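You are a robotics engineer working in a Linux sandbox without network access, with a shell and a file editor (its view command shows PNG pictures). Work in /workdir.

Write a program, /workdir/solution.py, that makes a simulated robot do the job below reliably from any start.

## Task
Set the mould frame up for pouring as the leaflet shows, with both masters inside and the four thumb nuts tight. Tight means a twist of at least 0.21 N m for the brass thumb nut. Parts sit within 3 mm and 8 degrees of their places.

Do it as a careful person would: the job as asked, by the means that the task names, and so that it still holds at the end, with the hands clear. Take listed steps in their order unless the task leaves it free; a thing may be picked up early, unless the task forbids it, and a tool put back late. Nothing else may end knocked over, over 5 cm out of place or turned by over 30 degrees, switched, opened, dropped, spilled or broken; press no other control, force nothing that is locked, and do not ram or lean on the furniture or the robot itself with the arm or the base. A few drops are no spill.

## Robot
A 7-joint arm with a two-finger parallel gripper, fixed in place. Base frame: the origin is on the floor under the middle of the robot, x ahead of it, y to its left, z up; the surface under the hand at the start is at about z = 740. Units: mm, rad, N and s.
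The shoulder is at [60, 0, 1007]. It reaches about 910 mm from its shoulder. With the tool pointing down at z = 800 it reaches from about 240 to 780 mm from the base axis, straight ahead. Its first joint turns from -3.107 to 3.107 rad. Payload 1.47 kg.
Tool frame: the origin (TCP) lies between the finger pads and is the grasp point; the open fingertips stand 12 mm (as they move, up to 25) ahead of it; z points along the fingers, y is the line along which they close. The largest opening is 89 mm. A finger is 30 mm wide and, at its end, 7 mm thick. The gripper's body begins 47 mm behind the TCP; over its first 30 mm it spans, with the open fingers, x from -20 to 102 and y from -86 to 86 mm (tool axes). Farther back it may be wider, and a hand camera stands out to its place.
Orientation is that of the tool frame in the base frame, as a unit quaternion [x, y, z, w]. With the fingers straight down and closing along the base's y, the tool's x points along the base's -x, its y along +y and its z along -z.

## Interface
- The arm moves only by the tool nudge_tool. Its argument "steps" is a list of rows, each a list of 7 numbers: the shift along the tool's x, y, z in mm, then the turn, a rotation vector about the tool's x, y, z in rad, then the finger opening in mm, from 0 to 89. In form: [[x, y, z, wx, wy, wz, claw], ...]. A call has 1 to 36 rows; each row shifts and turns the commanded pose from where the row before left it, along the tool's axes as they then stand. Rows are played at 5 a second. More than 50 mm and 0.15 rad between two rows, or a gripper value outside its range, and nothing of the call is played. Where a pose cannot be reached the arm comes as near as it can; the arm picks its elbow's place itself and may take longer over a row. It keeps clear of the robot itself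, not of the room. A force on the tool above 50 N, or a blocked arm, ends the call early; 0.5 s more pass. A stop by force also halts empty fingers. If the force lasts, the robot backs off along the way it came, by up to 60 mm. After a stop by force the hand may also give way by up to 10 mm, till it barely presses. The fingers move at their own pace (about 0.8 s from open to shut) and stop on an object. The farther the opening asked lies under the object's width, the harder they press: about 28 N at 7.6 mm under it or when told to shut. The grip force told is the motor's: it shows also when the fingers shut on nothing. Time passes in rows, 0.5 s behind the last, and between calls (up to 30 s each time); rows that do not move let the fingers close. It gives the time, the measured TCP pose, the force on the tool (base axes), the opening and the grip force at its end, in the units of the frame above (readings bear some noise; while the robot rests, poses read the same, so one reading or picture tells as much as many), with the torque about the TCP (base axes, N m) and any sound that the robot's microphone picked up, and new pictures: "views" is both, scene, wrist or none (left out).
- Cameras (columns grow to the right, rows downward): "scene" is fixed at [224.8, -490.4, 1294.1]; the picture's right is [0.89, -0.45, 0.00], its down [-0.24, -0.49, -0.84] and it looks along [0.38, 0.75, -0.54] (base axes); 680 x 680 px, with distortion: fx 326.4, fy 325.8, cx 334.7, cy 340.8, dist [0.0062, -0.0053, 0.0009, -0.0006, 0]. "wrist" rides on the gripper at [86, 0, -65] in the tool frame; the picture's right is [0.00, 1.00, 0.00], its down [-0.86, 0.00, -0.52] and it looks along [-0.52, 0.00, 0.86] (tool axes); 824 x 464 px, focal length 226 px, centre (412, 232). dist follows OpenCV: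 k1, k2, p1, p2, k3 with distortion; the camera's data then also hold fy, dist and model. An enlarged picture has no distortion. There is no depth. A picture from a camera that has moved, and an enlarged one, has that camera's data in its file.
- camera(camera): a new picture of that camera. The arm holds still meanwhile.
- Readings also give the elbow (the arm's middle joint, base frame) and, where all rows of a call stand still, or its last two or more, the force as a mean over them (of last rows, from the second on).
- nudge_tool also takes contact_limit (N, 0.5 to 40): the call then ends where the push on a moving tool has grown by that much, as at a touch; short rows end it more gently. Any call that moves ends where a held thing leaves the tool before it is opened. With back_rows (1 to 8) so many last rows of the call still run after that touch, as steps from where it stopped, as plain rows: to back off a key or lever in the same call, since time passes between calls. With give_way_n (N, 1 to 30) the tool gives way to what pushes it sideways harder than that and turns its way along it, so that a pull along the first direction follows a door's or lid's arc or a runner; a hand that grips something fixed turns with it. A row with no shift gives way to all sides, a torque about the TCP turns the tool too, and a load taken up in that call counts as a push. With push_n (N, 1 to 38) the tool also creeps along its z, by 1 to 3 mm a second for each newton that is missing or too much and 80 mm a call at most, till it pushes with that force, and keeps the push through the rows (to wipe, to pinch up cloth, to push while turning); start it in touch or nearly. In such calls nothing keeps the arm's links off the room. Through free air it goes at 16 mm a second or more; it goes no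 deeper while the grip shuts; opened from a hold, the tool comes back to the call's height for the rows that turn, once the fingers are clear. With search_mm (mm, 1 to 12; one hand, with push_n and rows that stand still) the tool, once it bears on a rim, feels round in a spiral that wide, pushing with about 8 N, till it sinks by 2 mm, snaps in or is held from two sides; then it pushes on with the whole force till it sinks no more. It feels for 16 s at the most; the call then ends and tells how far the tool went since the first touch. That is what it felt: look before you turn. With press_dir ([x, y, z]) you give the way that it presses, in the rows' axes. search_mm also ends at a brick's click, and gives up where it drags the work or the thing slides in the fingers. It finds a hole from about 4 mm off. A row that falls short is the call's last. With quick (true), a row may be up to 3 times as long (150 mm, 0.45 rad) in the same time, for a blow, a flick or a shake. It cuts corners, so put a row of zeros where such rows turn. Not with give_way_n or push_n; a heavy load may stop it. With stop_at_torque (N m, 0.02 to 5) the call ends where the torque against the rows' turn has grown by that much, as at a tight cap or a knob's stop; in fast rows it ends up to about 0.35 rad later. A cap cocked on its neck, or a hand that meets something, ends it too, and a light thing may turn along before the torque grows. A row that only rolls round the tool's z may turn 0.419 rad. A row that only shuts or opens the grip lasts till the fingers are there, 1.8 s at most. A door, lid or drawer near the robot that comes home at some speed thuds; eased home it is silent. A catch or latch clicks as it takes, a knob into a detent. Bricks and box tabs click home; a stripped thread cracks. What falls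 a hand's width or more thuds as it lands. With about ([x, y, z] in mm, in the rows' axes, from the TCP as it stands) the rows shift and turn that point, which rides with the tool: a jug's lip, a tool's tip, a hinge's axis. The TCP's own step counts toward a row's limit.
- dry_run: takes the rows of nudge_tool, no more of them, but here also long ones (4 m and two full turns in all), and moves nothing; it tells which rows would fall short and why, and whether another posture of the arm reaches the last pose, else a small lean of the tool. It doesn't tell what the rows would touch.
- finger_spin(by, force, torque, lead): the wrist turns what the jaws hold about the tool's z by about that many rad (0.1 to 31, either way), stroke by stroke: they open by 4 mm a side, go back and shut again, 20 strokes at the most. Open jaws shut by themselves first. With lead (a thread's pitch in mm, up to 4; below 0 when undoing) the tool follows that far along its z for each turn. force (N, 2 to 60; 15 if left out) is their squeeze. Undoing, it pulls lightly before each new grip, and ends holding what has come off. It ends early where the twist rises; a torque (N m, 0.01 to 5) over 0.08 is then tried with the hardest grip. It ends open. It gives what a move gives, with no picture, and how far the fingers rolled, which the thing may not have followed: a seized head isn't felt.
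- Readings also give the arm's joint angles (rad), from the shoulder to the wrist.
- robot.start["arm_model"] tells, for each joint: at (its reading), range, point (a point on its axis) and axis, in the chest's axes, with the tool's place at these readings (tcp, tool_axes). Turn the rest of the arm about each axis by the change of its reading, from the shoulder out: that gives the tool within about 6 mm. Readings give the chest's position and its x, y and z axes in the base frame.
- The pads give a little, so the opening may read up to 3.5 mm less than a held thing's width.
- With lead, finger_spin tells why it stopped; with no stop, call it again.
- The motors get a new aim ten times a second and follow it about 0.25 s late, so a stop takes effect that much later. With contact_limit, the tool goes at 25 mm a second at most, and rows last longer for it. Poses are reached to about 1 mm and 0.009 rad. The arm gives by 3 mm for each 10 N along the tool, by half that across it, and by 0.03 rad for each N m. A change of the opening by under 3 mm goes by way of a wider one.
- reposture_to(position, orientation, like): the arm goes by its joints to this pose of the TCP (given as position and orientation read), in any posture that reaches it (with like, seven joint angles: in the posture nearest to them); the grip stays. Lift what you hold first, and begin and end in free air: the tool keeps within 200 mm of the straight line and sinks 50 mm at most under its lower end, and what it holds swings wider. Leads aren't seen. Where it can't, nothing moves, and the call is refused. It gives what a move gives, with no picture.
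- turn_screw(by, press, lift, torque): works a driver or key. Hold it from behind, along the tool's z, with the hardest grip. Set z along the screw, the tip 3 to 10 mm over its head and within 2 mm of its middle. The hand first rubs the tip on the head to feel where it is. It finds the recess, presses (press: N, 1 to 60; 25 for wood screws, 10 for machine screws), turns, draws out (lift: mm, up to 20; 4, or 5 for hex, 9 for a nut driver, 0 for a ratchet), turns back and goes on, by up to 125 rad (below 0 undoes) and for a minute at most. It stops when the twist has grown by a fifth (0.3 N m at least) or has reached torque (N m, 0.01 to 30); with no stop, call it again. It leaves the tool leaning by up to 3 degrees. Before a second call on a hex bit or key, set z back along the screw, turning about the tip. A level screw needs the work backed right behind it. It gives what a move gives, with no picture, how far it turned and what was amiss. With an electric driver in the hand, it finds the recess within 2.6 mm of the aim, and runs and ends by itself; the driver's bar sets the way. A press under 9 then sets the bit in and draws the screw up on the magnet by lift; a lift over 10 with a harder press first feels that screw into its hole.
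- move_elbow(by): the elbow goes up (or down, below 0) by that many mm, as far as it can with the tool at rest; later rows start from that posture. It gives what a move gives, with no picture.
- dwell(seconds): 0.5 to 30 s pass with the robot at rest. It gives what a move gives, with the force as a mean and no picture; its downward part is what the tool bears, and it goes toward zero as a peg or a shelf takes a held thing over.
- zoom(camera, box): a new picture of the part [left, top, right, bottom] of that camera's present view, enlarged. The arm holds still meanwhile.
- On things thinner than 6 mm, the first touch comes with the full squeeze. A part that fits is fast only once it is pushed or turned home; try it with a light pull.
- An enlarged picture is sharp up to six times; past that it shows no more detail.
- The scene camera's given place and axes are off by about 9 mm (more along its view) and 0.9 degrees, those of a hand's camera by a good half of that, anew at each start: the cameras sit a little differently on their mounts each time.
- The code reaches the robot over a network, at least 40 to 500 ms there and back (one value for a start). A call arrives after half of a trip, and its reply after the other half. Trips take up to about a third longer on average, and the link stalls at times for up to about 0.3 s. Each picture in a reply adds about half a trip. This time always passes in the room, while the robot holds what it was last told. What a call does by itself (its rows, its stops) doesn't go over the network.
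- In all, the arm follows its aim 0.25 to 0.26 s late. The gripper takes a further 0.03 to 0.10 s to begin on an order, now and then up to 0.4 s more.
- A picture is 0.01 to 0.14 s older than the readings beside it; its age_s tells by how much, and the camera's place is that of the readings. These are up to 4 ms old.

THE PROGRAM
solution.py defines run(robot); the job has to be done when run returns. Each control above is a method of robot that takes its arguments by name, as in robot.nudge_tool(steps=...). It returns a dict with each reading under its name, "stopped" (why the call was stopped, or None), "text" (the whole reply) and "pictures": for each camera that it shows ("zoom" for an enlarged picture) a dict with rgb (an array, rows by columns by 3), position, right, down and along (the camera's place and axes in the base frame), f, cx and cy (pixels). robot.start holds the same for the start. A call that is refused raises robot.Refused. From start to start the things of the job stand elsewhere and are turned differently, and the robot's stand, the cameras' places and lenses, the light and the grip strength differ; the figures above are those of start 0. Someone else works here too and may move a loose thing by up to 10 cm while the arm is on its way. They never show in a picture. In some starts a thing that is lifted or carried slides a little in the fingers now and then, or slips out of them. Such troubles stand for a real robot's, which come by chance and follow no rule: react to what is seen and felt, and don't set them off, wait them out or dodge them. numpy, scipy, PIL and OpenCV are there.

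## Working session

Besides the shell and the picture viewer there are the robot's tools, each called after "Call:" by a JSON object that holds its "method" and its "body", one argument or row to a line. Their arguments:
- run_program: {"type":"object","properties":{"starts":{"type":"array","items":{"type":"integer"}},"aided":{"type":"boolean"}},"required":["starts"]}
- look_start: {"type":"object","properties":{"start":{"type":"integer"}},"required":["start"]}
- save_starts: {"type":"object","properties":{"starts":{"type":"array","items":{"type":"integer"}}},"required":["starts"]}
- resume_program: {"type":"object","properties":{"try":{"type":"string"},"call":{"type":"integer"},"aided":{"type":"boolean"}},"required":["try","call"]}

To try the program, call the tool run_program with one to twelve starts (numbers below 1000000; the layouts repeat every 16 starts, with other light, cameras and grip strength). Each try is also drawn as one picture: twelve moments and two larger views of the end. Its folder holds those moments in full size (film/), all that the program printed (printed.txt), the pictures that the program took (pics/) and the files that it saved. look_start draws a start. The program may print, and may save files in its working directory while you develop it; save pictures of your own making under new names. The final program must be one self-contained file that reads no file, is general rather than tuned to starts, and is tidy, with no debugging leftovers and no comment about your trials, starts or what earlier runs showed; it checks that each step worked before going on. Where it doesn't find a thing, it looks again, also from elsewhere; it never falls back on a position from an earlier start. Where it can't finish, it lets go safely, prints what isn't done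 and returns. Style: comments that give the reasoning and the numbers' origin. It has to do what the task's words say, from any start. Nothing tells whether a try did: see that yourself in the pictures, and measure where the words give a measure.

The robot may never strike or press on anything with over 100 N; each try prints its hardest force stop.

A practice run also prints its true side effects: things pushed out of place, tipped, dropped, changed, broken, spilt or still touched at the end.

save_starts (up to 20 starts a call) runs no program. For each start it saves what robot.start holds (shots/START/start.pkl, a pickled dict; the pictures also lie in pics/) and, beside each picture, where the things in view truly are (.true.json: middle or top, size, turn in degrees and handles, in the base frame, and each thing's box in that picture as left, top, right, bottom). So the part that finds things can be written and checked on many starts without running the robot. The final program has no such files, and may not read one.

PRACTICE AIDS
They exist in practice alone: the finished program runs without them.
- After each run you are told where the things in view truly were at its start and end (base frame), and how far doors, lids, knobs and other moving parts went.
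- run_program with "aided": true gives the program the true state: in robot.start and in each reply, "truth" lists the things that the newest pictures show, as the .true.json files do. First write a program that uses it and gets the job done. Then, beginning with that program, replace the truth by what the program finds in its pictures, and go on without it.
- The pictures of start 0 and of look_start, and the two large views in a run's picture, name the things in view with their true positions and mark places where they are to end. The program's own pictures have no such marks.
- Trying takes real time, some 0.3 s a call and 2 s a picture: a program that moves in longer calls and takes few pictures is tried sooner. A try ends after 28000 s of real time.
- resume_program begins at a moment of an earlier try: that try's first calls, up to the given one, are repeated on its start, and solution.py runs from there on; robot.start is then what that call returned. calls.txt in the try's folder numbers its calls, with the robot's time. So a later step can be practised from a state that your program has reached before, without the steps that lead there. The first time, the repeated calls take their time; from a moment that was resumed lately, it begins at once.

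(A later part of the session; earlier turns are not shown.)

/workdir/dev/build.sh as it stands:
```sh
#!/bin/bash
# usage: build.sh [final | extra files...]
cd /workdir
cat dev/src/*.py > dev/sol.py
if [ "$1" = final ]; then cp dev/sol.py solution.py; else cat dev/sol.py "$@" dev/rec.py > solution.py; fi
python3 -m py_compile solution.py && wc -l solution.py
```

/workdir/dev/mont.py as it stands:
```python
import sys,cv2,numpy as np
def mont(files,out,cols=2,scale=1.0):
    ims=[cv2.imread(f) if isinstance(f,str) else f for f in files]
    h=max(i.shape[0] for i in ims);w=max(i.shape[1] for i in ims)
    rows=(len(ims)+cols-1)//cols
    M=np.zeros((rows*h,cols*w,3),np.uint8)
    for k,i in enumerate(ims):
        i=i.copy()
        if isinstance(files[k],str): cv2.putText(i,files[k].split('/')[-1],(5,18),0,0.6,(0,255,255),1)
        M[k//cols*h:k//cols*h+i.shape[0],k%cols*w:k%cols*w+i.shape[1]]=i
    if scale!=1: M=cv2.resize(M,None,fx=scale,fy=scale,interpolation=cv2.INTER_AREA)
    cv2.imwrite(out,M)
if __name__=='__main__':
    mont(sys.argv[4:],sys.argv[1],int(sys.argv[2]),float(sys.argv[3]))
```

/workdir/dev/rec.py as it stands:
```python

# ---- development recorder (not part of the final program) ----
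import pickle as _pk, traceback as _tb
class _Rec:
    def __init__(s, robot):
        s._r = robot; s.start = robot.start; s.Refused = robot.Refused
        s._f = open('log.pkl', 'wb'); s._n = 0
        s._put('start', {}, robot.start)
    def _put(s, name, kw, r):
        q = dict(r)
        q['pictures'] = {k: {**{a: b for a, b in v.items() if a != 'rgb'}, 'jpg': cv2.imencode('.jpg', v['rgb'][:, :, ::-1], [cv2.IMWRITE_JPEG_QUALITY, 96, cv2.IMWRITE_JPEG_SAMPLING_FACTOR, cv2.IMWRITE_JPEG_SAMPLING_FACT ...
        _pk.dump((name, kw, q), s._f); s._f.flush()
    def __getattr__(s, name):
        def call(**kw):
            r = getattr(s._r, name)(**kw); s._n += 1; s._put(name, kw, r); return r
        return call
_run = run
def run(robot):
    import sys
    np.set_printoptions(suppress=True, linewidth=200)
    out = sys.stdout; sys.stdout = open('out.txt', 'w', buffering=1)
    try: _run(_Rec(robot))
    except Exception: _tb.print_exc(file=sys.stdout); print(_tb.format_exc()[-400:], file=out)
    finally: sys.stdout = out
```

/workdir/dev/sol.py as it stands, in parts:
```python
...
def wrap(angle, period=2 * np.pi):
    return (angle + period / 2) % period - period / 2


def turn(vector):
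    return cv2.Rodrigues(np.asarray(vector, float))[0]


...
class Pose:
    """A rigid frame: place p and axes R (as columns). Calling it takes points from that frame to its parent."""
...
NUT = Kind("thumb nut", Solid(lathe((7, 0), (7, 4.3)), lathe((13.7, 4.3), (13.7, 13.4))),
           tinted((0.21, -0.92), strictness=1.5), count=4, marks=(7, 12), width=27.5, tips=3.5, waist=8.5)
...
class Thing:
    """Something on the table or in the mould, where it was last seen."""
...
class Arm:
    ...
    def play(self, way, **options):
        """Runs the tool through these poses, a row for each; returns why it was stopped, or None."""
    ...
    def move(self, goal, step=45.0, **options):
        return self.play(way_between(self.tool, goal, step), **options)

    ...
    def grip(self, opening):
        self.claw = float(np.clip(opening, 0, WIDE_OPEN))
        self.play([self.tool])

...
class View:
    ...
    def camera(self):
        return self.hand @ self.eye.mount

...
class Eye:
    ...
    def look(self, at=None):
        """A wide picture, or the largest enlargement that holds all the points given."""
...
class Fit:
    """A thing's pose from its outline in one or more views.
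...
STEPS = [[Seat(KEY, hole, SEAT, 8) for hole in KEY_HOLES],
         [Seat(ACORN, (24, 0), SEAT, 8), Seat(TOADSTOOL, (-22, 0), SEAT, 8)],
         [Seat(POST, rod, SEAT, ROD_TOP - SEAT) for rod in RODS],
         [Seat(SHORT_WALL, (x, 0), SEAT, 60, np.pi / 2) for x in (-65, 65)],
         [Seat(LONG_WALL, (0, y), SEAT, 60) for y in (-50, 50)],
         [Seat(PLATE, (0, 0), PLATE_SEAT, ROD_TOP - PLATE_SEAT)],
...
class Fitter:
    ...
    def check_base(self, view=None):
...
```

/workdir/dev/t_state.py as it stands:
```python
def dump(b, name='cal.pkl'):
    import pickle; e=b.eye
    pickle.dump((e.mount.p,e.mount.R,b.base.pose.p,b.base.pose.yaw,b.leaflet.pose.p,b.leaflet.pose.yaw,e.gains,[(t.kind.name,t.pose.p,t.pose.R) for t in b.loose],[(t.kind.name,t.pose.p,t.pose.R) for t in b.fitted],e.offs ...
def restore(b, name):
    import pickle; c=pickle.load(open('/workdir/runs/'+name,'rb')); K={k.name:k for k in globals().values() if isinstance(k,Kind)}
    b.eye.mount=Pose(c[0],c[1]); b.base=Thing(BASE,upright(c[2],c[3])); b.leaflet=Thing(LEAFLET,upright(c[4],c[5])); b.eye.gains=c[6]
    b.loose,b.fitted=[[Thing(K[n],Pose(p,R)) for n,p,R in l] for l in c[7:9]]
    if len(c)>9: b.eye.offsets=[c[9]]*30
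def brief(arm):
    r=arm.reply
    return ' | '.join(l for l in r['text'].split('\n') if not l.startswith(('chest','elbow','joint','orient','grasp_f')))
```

Call:
{"method": "resume_program", "body": {
  "try": "012_start4",
  "call": 463
}}

```text
start 4: the program ran to its end; ended at 561 s after 0 calls; force stops 0; side effects: none; picture: runs/013_start4/film.png
truly, at the start (base frame, mm): mould frame base middle [458.0, -43.0, 788.0], turned -88.0 degrees; toadstool master middle [287.0, -54.0, 762.0], turned 148.0 degrees; acorn master middle [325.0, 4.0, 762.0], turned 116.0 degrees; blue register key middle [335.0, -92.0, 751.0], turned 57.0 degrees; blue register key middle [310.0, -177.0, 751.0], turned 55.0 degrees; blue register key middle [526.0, -329.0, 751.0], turned 37.0 degrees; blue register key middle [389.0, -368.0, 751.0], turned -74.0 degrees; slotted corner post middle [294.0, 172.0, 770.0], turned -118.0 degrees; slotted corner post middle [321.0, 101.0, 770.0], turned 74.0 degrees; slotted corner post middle [467.0, 288.0, 770.0], turned 168.0 degrees; slotted corner post middle [327.0, 54.0, 770.0], turned 72.0 degrees; short acrylic wall middle [368.0, -240.0, 778.0], turned -97.0 degrees; short acrylic wall middle [405.0, -245.0, 778.0], turned -97.0 degrees; long acrylic wall middle [441.0, -249.0, 778.0], turned -97.0 degrees; long acrylic wall middle [478.0, -254.0, 778.0], turned -97.0 degrees; teal top plate middle [464.0, 168.0, 758.0], turned -85.0 degrees
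truly, at the end (base frame, mm): mould frame base middle [458.0, -43.0, 788.0], turned -88.0 degrees; toadstool master middle [458.0, -20.0, 779.0], turned -180.0 degrees; acorn master middle [459.0, -66.0, 779.0], turned 47.0 degrees; blue register key middle [427.0, -3.0, 768.0], turned 91.0 degrees; blue register key middle [487.0, -2.0, 768.0], turned 160.0 degrees; blue register key middle [490.0, -82.0, 768.0], turned -21.0 degrees; blue register key middle [430.0, -83.0, 768.0], turned 37.0 degrees; slotted corner post middle [410.0, -110.0, 787.0], turned -179.0 degrees; slotted corner post middle [506.0, 24.0, 787.0], turned -178.0 degrees; slotted corner post middle [510.0, -106.0, 787.0], turned -2.0 degrees; slotted corner post middle [406.0, 21.0, 787.0], turned 1.0 degrees; short acrylic wall middle [456.0, 23.0, 787.0], turned 2.0 degrees; short acrylic wall middle [460.0, -107.0, 787.0], turned 2.0 degrees; long acrylic wall middle [408.0, -45.0, 787.0], turned -88.0 degrees; long acrylic wall middle [509.0, -42.0, 787.0], turned -88.0 degrees; teal top plate middle [458.0, -43.0, 821.0], turned -88.0 degrees
ine 1205, in __init__
    self.bench = Bench(self.arm)
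                 ~~~~~^^^^^^^^^^
  File "solution.py", line 1025, in __init__
    self.arm, self.eye = arm, Eye(arm)
                              ~~~^^^^^
  File "solution.py", line 519, in __init__
    self.wide = self.view(arm.robot.start["pictures"]["wrist"])
                          ~~~~~~~~~~~~~~~~~~~~~~~~~~~^^^^^^^^^
KeyError: 'wrist'
```

```bash
cd /workdir && d=$(ls -d runs/* | tail -1); echo $d; cut -c1-900 $d/out.txt; python3 dev/mont.py pics/m.png 3 0.5 $d/pics/*zoom.png
```

```text
runs/013_start4
Traceback (most recent call last):
  File "solution.py", line 1372, in run
    try: _run(_Rec(robot))
         ~~~~^^^^^^^^^^^^^
  File "solution.py", line 1328, in run
    w = Fitter(robot); b = w.bench; arm = w.arm; restore(b,'012_start4/state463.pkl')
  File "solution.py", line 1205, in __init__
    self.bench = Bench(self.arm)
                 ~~~~~^^^^^^^^^^
  File "solution.py", line 1025, in __init__
    self.arm, self.eye = arm, Eye(arm)
                              ~~~^^^^^
  File "solution.py", line 519, in __init__
    self.wide = self.view(arm.robot.start["pictures"]["wrist"])
                          ~~~~~~~~~~~~~~~~~~~~~~~~~~~^^^^^^^^^
KeyError: 'wrist'
```

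View /workdir/pics/m.png

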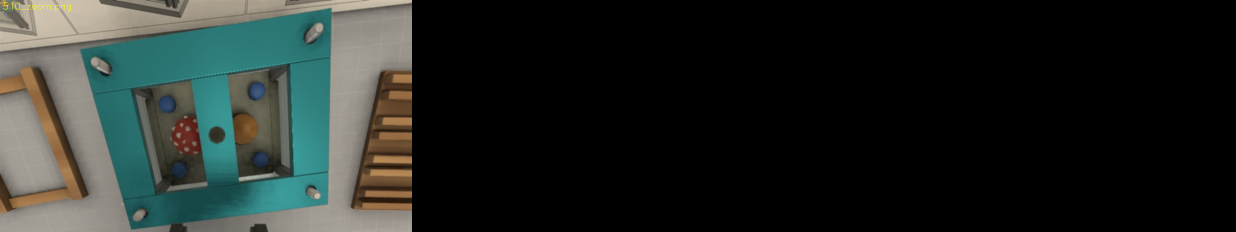

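```bash
cd /workdir/dev && python3 - <<'E'
s=open('rec.py').read()
s=s.replace("        s._put('start', {}, robot.start)","        if 'scene' not in (s.start.get('pictures') or {}):\n            s.start = dict(robot.dwell(seconds=0.5)); s.start['pictures'] = robot.camera(camera='wrist')['pictures']; s._n = 2\n        s._put('start', {}, s.start)")
open('rec.py','w').write(s)
E
./build.sh dev/t_state.py dev/t_nut.py
```

```text
1376 solution.py
```

Call:
{"method": "resume_program", "body": {
  "try": "012_start4",
  "call": 463
}}

```text
start 4: the program ran to its end; ended at 792 s after 41 calls; force stops 0; side effects: none; picture: runs/014_start4/film.png
truly, at the start (base frame, mm): mould frame base middle [458.0, -43.0, 788.0], turned -88.0 degrees; toadstool master middle [287.0, -54.0, 762.0], turned 148.0 degrees; acorn master middle [325.0, 4.0, 762.0], turned 116.0 degrees; blue register key middle [335.0, -92.0, 751.0], turned 57.0 degrees; blue register key middle [310.0, -177.0, 751.0], turned 55.0 degrees; blue register key middle [526.0, -329.0, 751.0], turned 37.0 degrees; blue register key middle [389.0, -368.0, 751.0], turned -74.0 degrees; slotted corner post middle [294.0, 172.0, 770.0], turned -118.0 degrees; slotted corner post middle [321.0, 101.0, 770.0], turned 74.0 degrees; slotted corner post middle [467.0, 288.0, 770.0], turned 168.0 degrees; slotted corner post middle [327.0, 54.0, 770.0], turned 72.0 degrees; short acrylic wall middle [368.0, -240.0, 778.0], turned -97.0 degrees; short acrylic wall middle [405.0, -245.0, 778.0], turned -97.0 degrees; long acrylic wall middle [441.0, -249.0, 778.0], turned -97.0 degrees; long acrylic wall middle [478.0, -254.0, 778.0], turned -97.0 degrees; teal top plate middle [464.0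, 168.0, 758.0], turned -85.0 degrees
truly, at the end (base frame, mm): mould frame base middle [457.0, -43.0, 788.0], turned -88.0 degrees; toadstool master middle [457.0, -20.0, 779.0], turned -180.0 degrees; acorn master middle [459.0, -66.0, 779.0], turned 48.0 degrees; blue register key middle [426.0, -3.0, 768.0], turned 91.0 degrees; blue register key middle [486.0, -2.0, 768.0], turned 160.0 degrees; slotted corner post middle [410.0, -110.0, 787.0], turned -179.0 degrees; slotted corner post middle [505.0, 24.0, 787.0], turned -177.0 degrees; slotted corner post middle [510.0, -106.0, 787.0], turned -1.0 degrees; slotted corner post middle [405.0, 21.0, 787.0], turned 1.0 degrees; short acrylic wall middle [455.0, 23.0, 787.0], turned 2.0 degrees; short acrylic wall middle [460.0, -107.0, 787.0], turned 3.0 degrees; long acrylic wall middle [408.0, -45.0, 787.0], turned -88.0 degrees; long acrylic wall middle [508.0, -42.0, 787.0], turned -88.0 degrees; teal top plate middle [457.0, -43.0, 821.0], turned -87.0 degrees; orange pouring cone middle [641.0, 240.0, 765.0], turned -38.0 degrees; brass thumb nut middle [464.0, -420.0, 747.0], turned -126.0 degrees
```

```bash
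cd /workdir && d=$(ls -d runs/* | tail -1); echo $d; cut -c1-900 $d/out.txt; python3 dev/mont.py pics/m.png 3 0.5 $d/pics/*zoom.png
```

```text
runs/014_start4
thumb nut seen [0.3 0.7 0. ] 0.59 1.0 tilt 0 width 27.7 [-0.26  0.13  0.21]
   hold [-0.95  0.1  -0.08] [-0.  2. -0.] 0.66 0.68   base [-0.97 -0.67  0.  ] 5 0.92 0.79[-0.   0.4 16.5] [-0.83874293  0.09906033 28.12361127]
[-0.2  0.6 10.5] t: 585.1 | position: [406.1, 20.4, 863.7] | force: [-0.5, 0.5, -0.3] | torque: [0.0, 0.02, -0.01] | grip_width: 27.7 | stopped in row 7: the force on the tool changed by as much as was asked; the commanded pose now lies on the row's line, as far along as the tool got
[ 0.1  0.3 10.3] [-1.   3.8  2.6]
[ 0.1  0.3 10.3] [-0.4  3.6  2.1]
[ 0.1  0.3 10.4] [-2.   2.5  2.7]
[ 0.1  0.2 10.4] [-1.3  3.4  1.7]
[ 0.   0.1 10.5] [0.  4.4 1.1]
[ 0.1 -0.  10.7] [-0.4  4.   2.2]
[ 0.   1.3 10.1] t: 612.8 | position: [404.7, 20.7, 863.3] | force: [0.0, 0.4, -0.5] | mean force: [0.04, 0.07, -0.11] | torque: [-0.02, 0.03, 0.02] | grip_width: 41.4 | fingers rolled: 6.301 | strokes: 3
[0.8 0.6 8. ] t: 674.4 | position: [405.2, 20.1, 861.1] | force: [-0.5, 0.0, -0.1] | mean force: [-0.02, 0.37, 0.05] | torque: [0.01, -0.01, 0.02] | grip_width: 41.2 | fingers rolled: 16.057 | strokes: 6
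[0.4 0.6 6.3] t: 735.5 | position: [404.9, 20.0, 859.5] | force: [0.7, 1.0, -0.7] | mean force: [-0.04, 0.02, 0.01] | torque: [-0.01, 0.0, 0.0] | grip_width: 41.2 | fingers rolled: 15.708 | strokes: 6
[-1.4  0.7  6.4] t: 778.0 | position: [405.0, 20.2, 859.6] | force: [-0.6, -0.1, 0.2] | mean force: [0.18, -0.04, -0.08] | torque: [-0.01, 0.0, 0.0] | grip_width: 41.4 | fingers rolled: 3.63 | strokes: 5 | stopped: the twist at the wrist rose to the torque asked for
[-1.1  0.8  6.5] t: 790.7 | position: [405.3, 20.3, 859.7] | force: [-0.9, -0.2, 0.8] | mean force: [0.18, -0.05, 0.03] | torque: [-0.04, 0.01, -0.04] | grip_width: 41.4 | fingers rolled: 0.017 | strokes: 2 | stopped: the twist at the wrist rose to the torque asked for
{'stopped': None, 't': 791.8, 'position': [405.3, 20.3, 859.8], 'orientation': [1.0, 0.025, 0.001, -0.005], 'force': [0.3, 0.1, 0.0], 'mean force': [0.15, -0.24, -0.16], 'torque': [0.01, -0.04, -0.02], 'grip_width': 41.4, 'grasp_force': 0.1, 'joint angles': [-0.316, -0.264, 0.375, 2.635, 0.155, 0.757, -0.115], 'elbow': [38.3, 27.8, 1302.9], 'chest position': [-0.2, -0.2, 1007.0], 'chest axes': [[1.0, 0.0, 0.0], [0.0, 1.0, 0.0], [0.0, 0.0, 1.0]]}
```

View /workdir/pics/m.png

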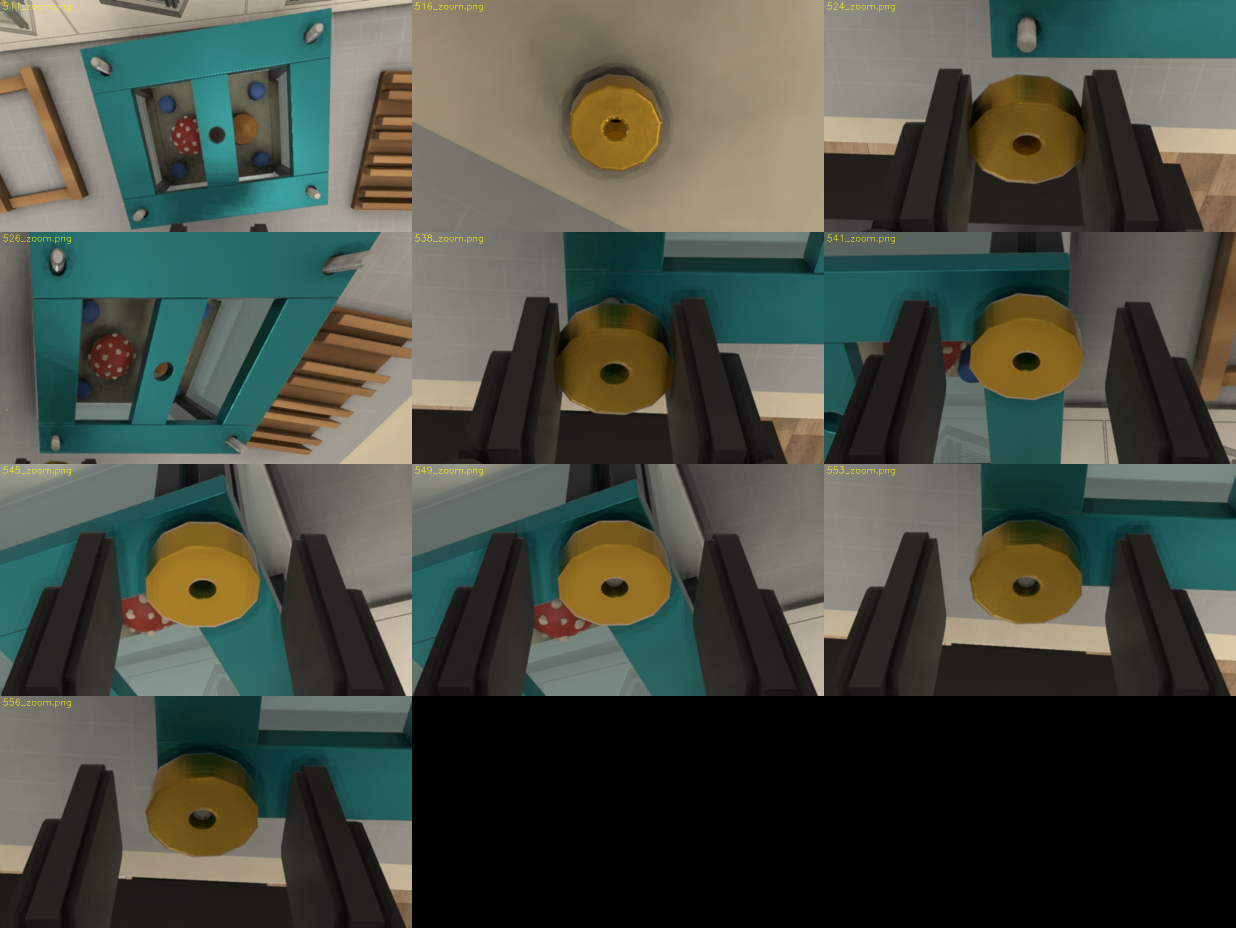

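```bash
cd /workdir/dev
cat > t_nut.py <<'E'
def run(robot):
    w = Fitter(robot); b = w.bench; arm = w.arm; restore(b,'012_start4/state463.pkl'); arm.claw=41.4
    nut = Thing(NUT, b.base.pose @ STEPS[6][0].pose)
    view = w.eye.look(nut.surroundings)
    f = Fit(NUT,[view],nut.pose,(0.5,0.5,3,0,0,0)); print(f.pose.p-nut.pose.p,f.quality)
    arm.move(Pose(f.pose.p+Z*(3.5+24.8),arm.tool.R),3,contact_limit=4); print(brief(arm))
    arm.grip(15); y0=arm.tool.yaw
    for i in range(45):
        arm.play([arm.tool@Pose(R=turn(Z*0.02)), arm.tool@Pose(R=turn(Z*0.02))]); r=arm.reply
        print(round(wrap(y0-arm.tool.yaw),3), r['torque'][2], r['force'], r['grip_width'], r['grasp_force'], [l for l in r['text'].split('\n') if 'sound' in l or 'hear' in l])
    arm.grip(42); w.check_base()
E
./build.sh dev/t_state.py dev/t_nut.py; tail -2 ../runs/014_start4/calls.txt | cut -c1-100
```

```text
1363 solution.py
503 791.8 s dwell
504 791.9 s zoom
```

Call:
{"method": "resume_program", "body": {
  "try": "014_start4",
  "call": 504
}}

```text
start 4: the program ran to its end; ended at 844 s after 54 calls; force stops 0; side effects: none; picture: runs/015_start4/film.png
truly, at the start (base frame, mm): mould frame base middle [458.0, -43.0, 788.0], turned -88.0 degrees; toadstool master middle [287.0, -54.0, 762.0], turned 148.0 degrees; acorn master middle [325.0, 4.0, 762.0], turned 116.0 degrees; blue register key middle [335.0, -92.0, 751.0], turned 57.0 degrees; blue register key middle [310.0, -177.0, 751.0], turned 55.0 degrees; blue register key middle [526.0, -329.0, 751.0], turned 37.0 degrees; blue register key middle [389.0, -368.0, 751.0], turned -74.0 degrees; slotted corner post middle [294.0, 172.0, 770.0], turned -118.0 degrees; slotted corner post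 middle [321.0, 101.0, 770.0], turned 74.0 degrees; slotted corner post middle [467.0, 288.0, 770.0], turned 168.0 degrees; slotted corner post middle [327.0, 54.0, 770.0], turned 72.0 degrees; short acrylic wall middle [368.0, -240.0, 778.0], turned -97.0 degrees; short acrylic wall middle [405.0, -245.0, 778.0], turned -97.0 degrees; long acrylic wall middle [441.0, -249.0, 778.0], turned -97.0 degrees; long acrylic wall middle [478.0, -254.0, 778.0], turned -97.0 degrees; teal top plate middle [464.0, 168.0, 758.0], turned -85.0 degrees
truly, at the end (base frame, mm): mould frame base middle [457.0, -43.0, 788.0], turned -88.0 degrees; toadstool master middle [457.0, -20.0, 779.0], turned -180.0 degrees; acorn master middle [459.0, -66.0, 779.0], turned 48.0 degrees; blue register key middle [426.0, -3.0, 768.0], turned 91.0 degrees; blue register key middle [486.0, -1.0, 768.0], turned 160.0 degrees; blue register key middle [429.0, -83.0, 768.0], turned 37.0 degrees; slotted corner post middle [410.0, -110.0, 787.0], turned -179.0 degrees; slotted corner post middle [505.0, 24.0, 787.0], turned -177.0 degrees; slotted corner post middle [510.0, -106.0, 787.0], turned -1.0 degrees; slotted corner post middle [405.0, 21.0, 787.0], turned 1.0 degrees; short acrylic wall middle [455.0, 23.0, 787.0], turned 2.0 degrees; short acrylic wall middle [460.0, -107.0, 787.0], turned 3.0 degrees; long acrylic wall middle [408.0, -45.0, 787.0], turned -88.0 degrees; long acrylic wall middle [508.0, -42.0, 787.0], turned -88.0 degrees; teal top plate middle [457.0, -43.0, 821.0], turned -88.0 degrees; orange pouring cone middle [641.0, 240.0, 765.0], turned -38.0 degrees
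```

```bash
cd /workdir && d=$(ls -d runs/* | tail -1); echo $d; cut -c1-300 $d/out.txt
```

```text
runs/015_start4
[-0.31747739 -0.4072445   1.84143426] 0.4017857142857143
t: 795.5 | position: [406.1, 20.7, 854.8] | force: [-0.4, -0.3, 0.8] | torque: [-0.03, 0.0, -0.01] | grip_width: 41.5
0.008 0.32 [-0.3, 1.0, 0.8] 27.5 27.0 []
0.028 0.23 [0.5, 0.2, 0.0] 27.5 26.6 []
0.05 0.3 [-0.2, -0.1, 0.5] 27.5 26.8 []
0.072 0.17 [1.6, -3.4, 0.1] 27.5 26.9 []
0.088 0.15 [0.0, -0.4, -0.1] 27.5 27.7 []
0.112 0.28 [0.2, -0.8, 0.0] 27.7 27.1 []
0.13 0.3 [-0.9, 0.1, 0.2] 27.7 27.0 []
0.154 0.13 [-0.5, -0.4, 0.2] 27.7 26.4 []
0.172 0.16 [-0.2, -0.7, 0.0] 27.7 27.0 []
0.194 0.09 [-0.3, -1.2, 0.4] 27.7 27.0 []
0.214 0.23 [0.3, -0.2, -0.2] 27.7 26.7 []
0.228 0.17 [0.8, 0.5, 0.9] 27.7 26.7 []
0.252 0.15 [1.7, -1.7, -0.3] 27.7 27.1 []
0.272 0.14 [-0.2, 0.1, 0.2] 27.7 27.3 []
0.296 0.07 [0.6, 0.3, -0.4] 27.8 26.9 []
0.313 -0.06 [-0.2, 0.1, -0.5] 27.8 27.0 []
0.331 0.03 [1.3, -2.7, -0.4] 27.8 27.0 []
0.357 0.0 [-0.2, 0.6, 0.8] 27.8 26.9 []
0.377 0.06 [-0.7, -1.6, 0.1] 27.8 26.7 []
0.396 0.07 [0.3, -0.3, -0.4] 27.0 26.6 []
0.414 -0.09 [-0.2, -4.1, 0.7] 27.0 27.0 []
0.436 0.11 [-0.9, -4.4, 0.0] 27.0 27.0 []
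0.453 0.2 [-0.3, -4.3, 0.0] 27.0 26.8 []
0.477 0.19 [0.7, -5.8, -0.1] 27.0 27.1 []
0.488 0.23 [-1.5, -3.3, 0.3] 27.0 26.7 []
0.512 0.29 [-1.0, -4.3, 0.3] 27.0 26.9 []
0.528 0.3 [-1.7, -3.0, 0.7] 27.0 27.3 []
0.553 0.3 [-0.9, -4.3, -0.6] 27.5 26.7 []
0.572 0.16 [-1.2, -3.3, 0.1] 27.5 27.3 []
0.589 0.21 [1.3, -2.8, -1.1] 27.5 26.4 []
0.609 0.26 [-0.5, -1.9, 0.3] 27.5 26.3 []
0.63 0.24 [-0.4, -3.6, -0.8] 27.5 26.6 []
0.651 0.23 [-1.7, -2.9, 1.0] 27.5 27.2 []
0.67 0.2 [-0.8, -4.3, 0.2] 28.0 26.8 []
0.691 0.19 [-1.3, -3.4, 0.3] 28.0 27.1 []
0.712 0.24 [-1.2, -2.5, 0.1] 28.0 26.5 []
0.733 0.22 [-1.8, -2.4, -0.1] 28.0 26.5 []
0.754 0.23 [-2.0, -2.5, 0.2] 28.0 27.0 []
0.773 0.22 [-1.2, -2.9, 0.5] 28.0 26.9 []
0.795 0.15 [-1.9, -2.9, 0.9] 28.0 26.8 []
0.816 0.18 [-2.3, -2.1, 1.3] 28.0 26.4 []
0.834 0.22 [-1.9, -1.9, 0.5] 28.0 27.1 []
0.858 0.07 [0.7, -3.3, 1.0] 28.0 26.8 []
0.873 0.02 [-0.6, -2.2, -0.6] 27.6 27.0 []
0.9 0.06 [-1.7, -1.7, -0.6] 27.6 26.7 []
   base [-1.94 -0.85  0.  ] 3 0.81 0.58
```

```bash
cd /workdir; wc -l dev/src/*.py; cat dev/build.sh
```

```text
  145 dev/src/a_head.py
  188 dev/src/b_parts.py
  114 dev/src/c_arm.py
   98 dev/src/d_view.py
  172 dev/src/e_fit.py
  188 dev/src/f_find.py
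  108 dev/src/g_plan.py
  157 dev/src/h_bench.py
  145 dev/src/i_work.py
 1315 total
#!/bin/bash
# usage: build.sh [final | extra files...]
cd /workdir
cat dev/src/*.py > dev/sol.py
if [ "$1" = final ]; then cp dev/sol.py solution.py; else cat dev/sol.py "$@" dev/rec.py > solution.py; fi
python3 -m py_compile solution.py && wc -l solution.py
```

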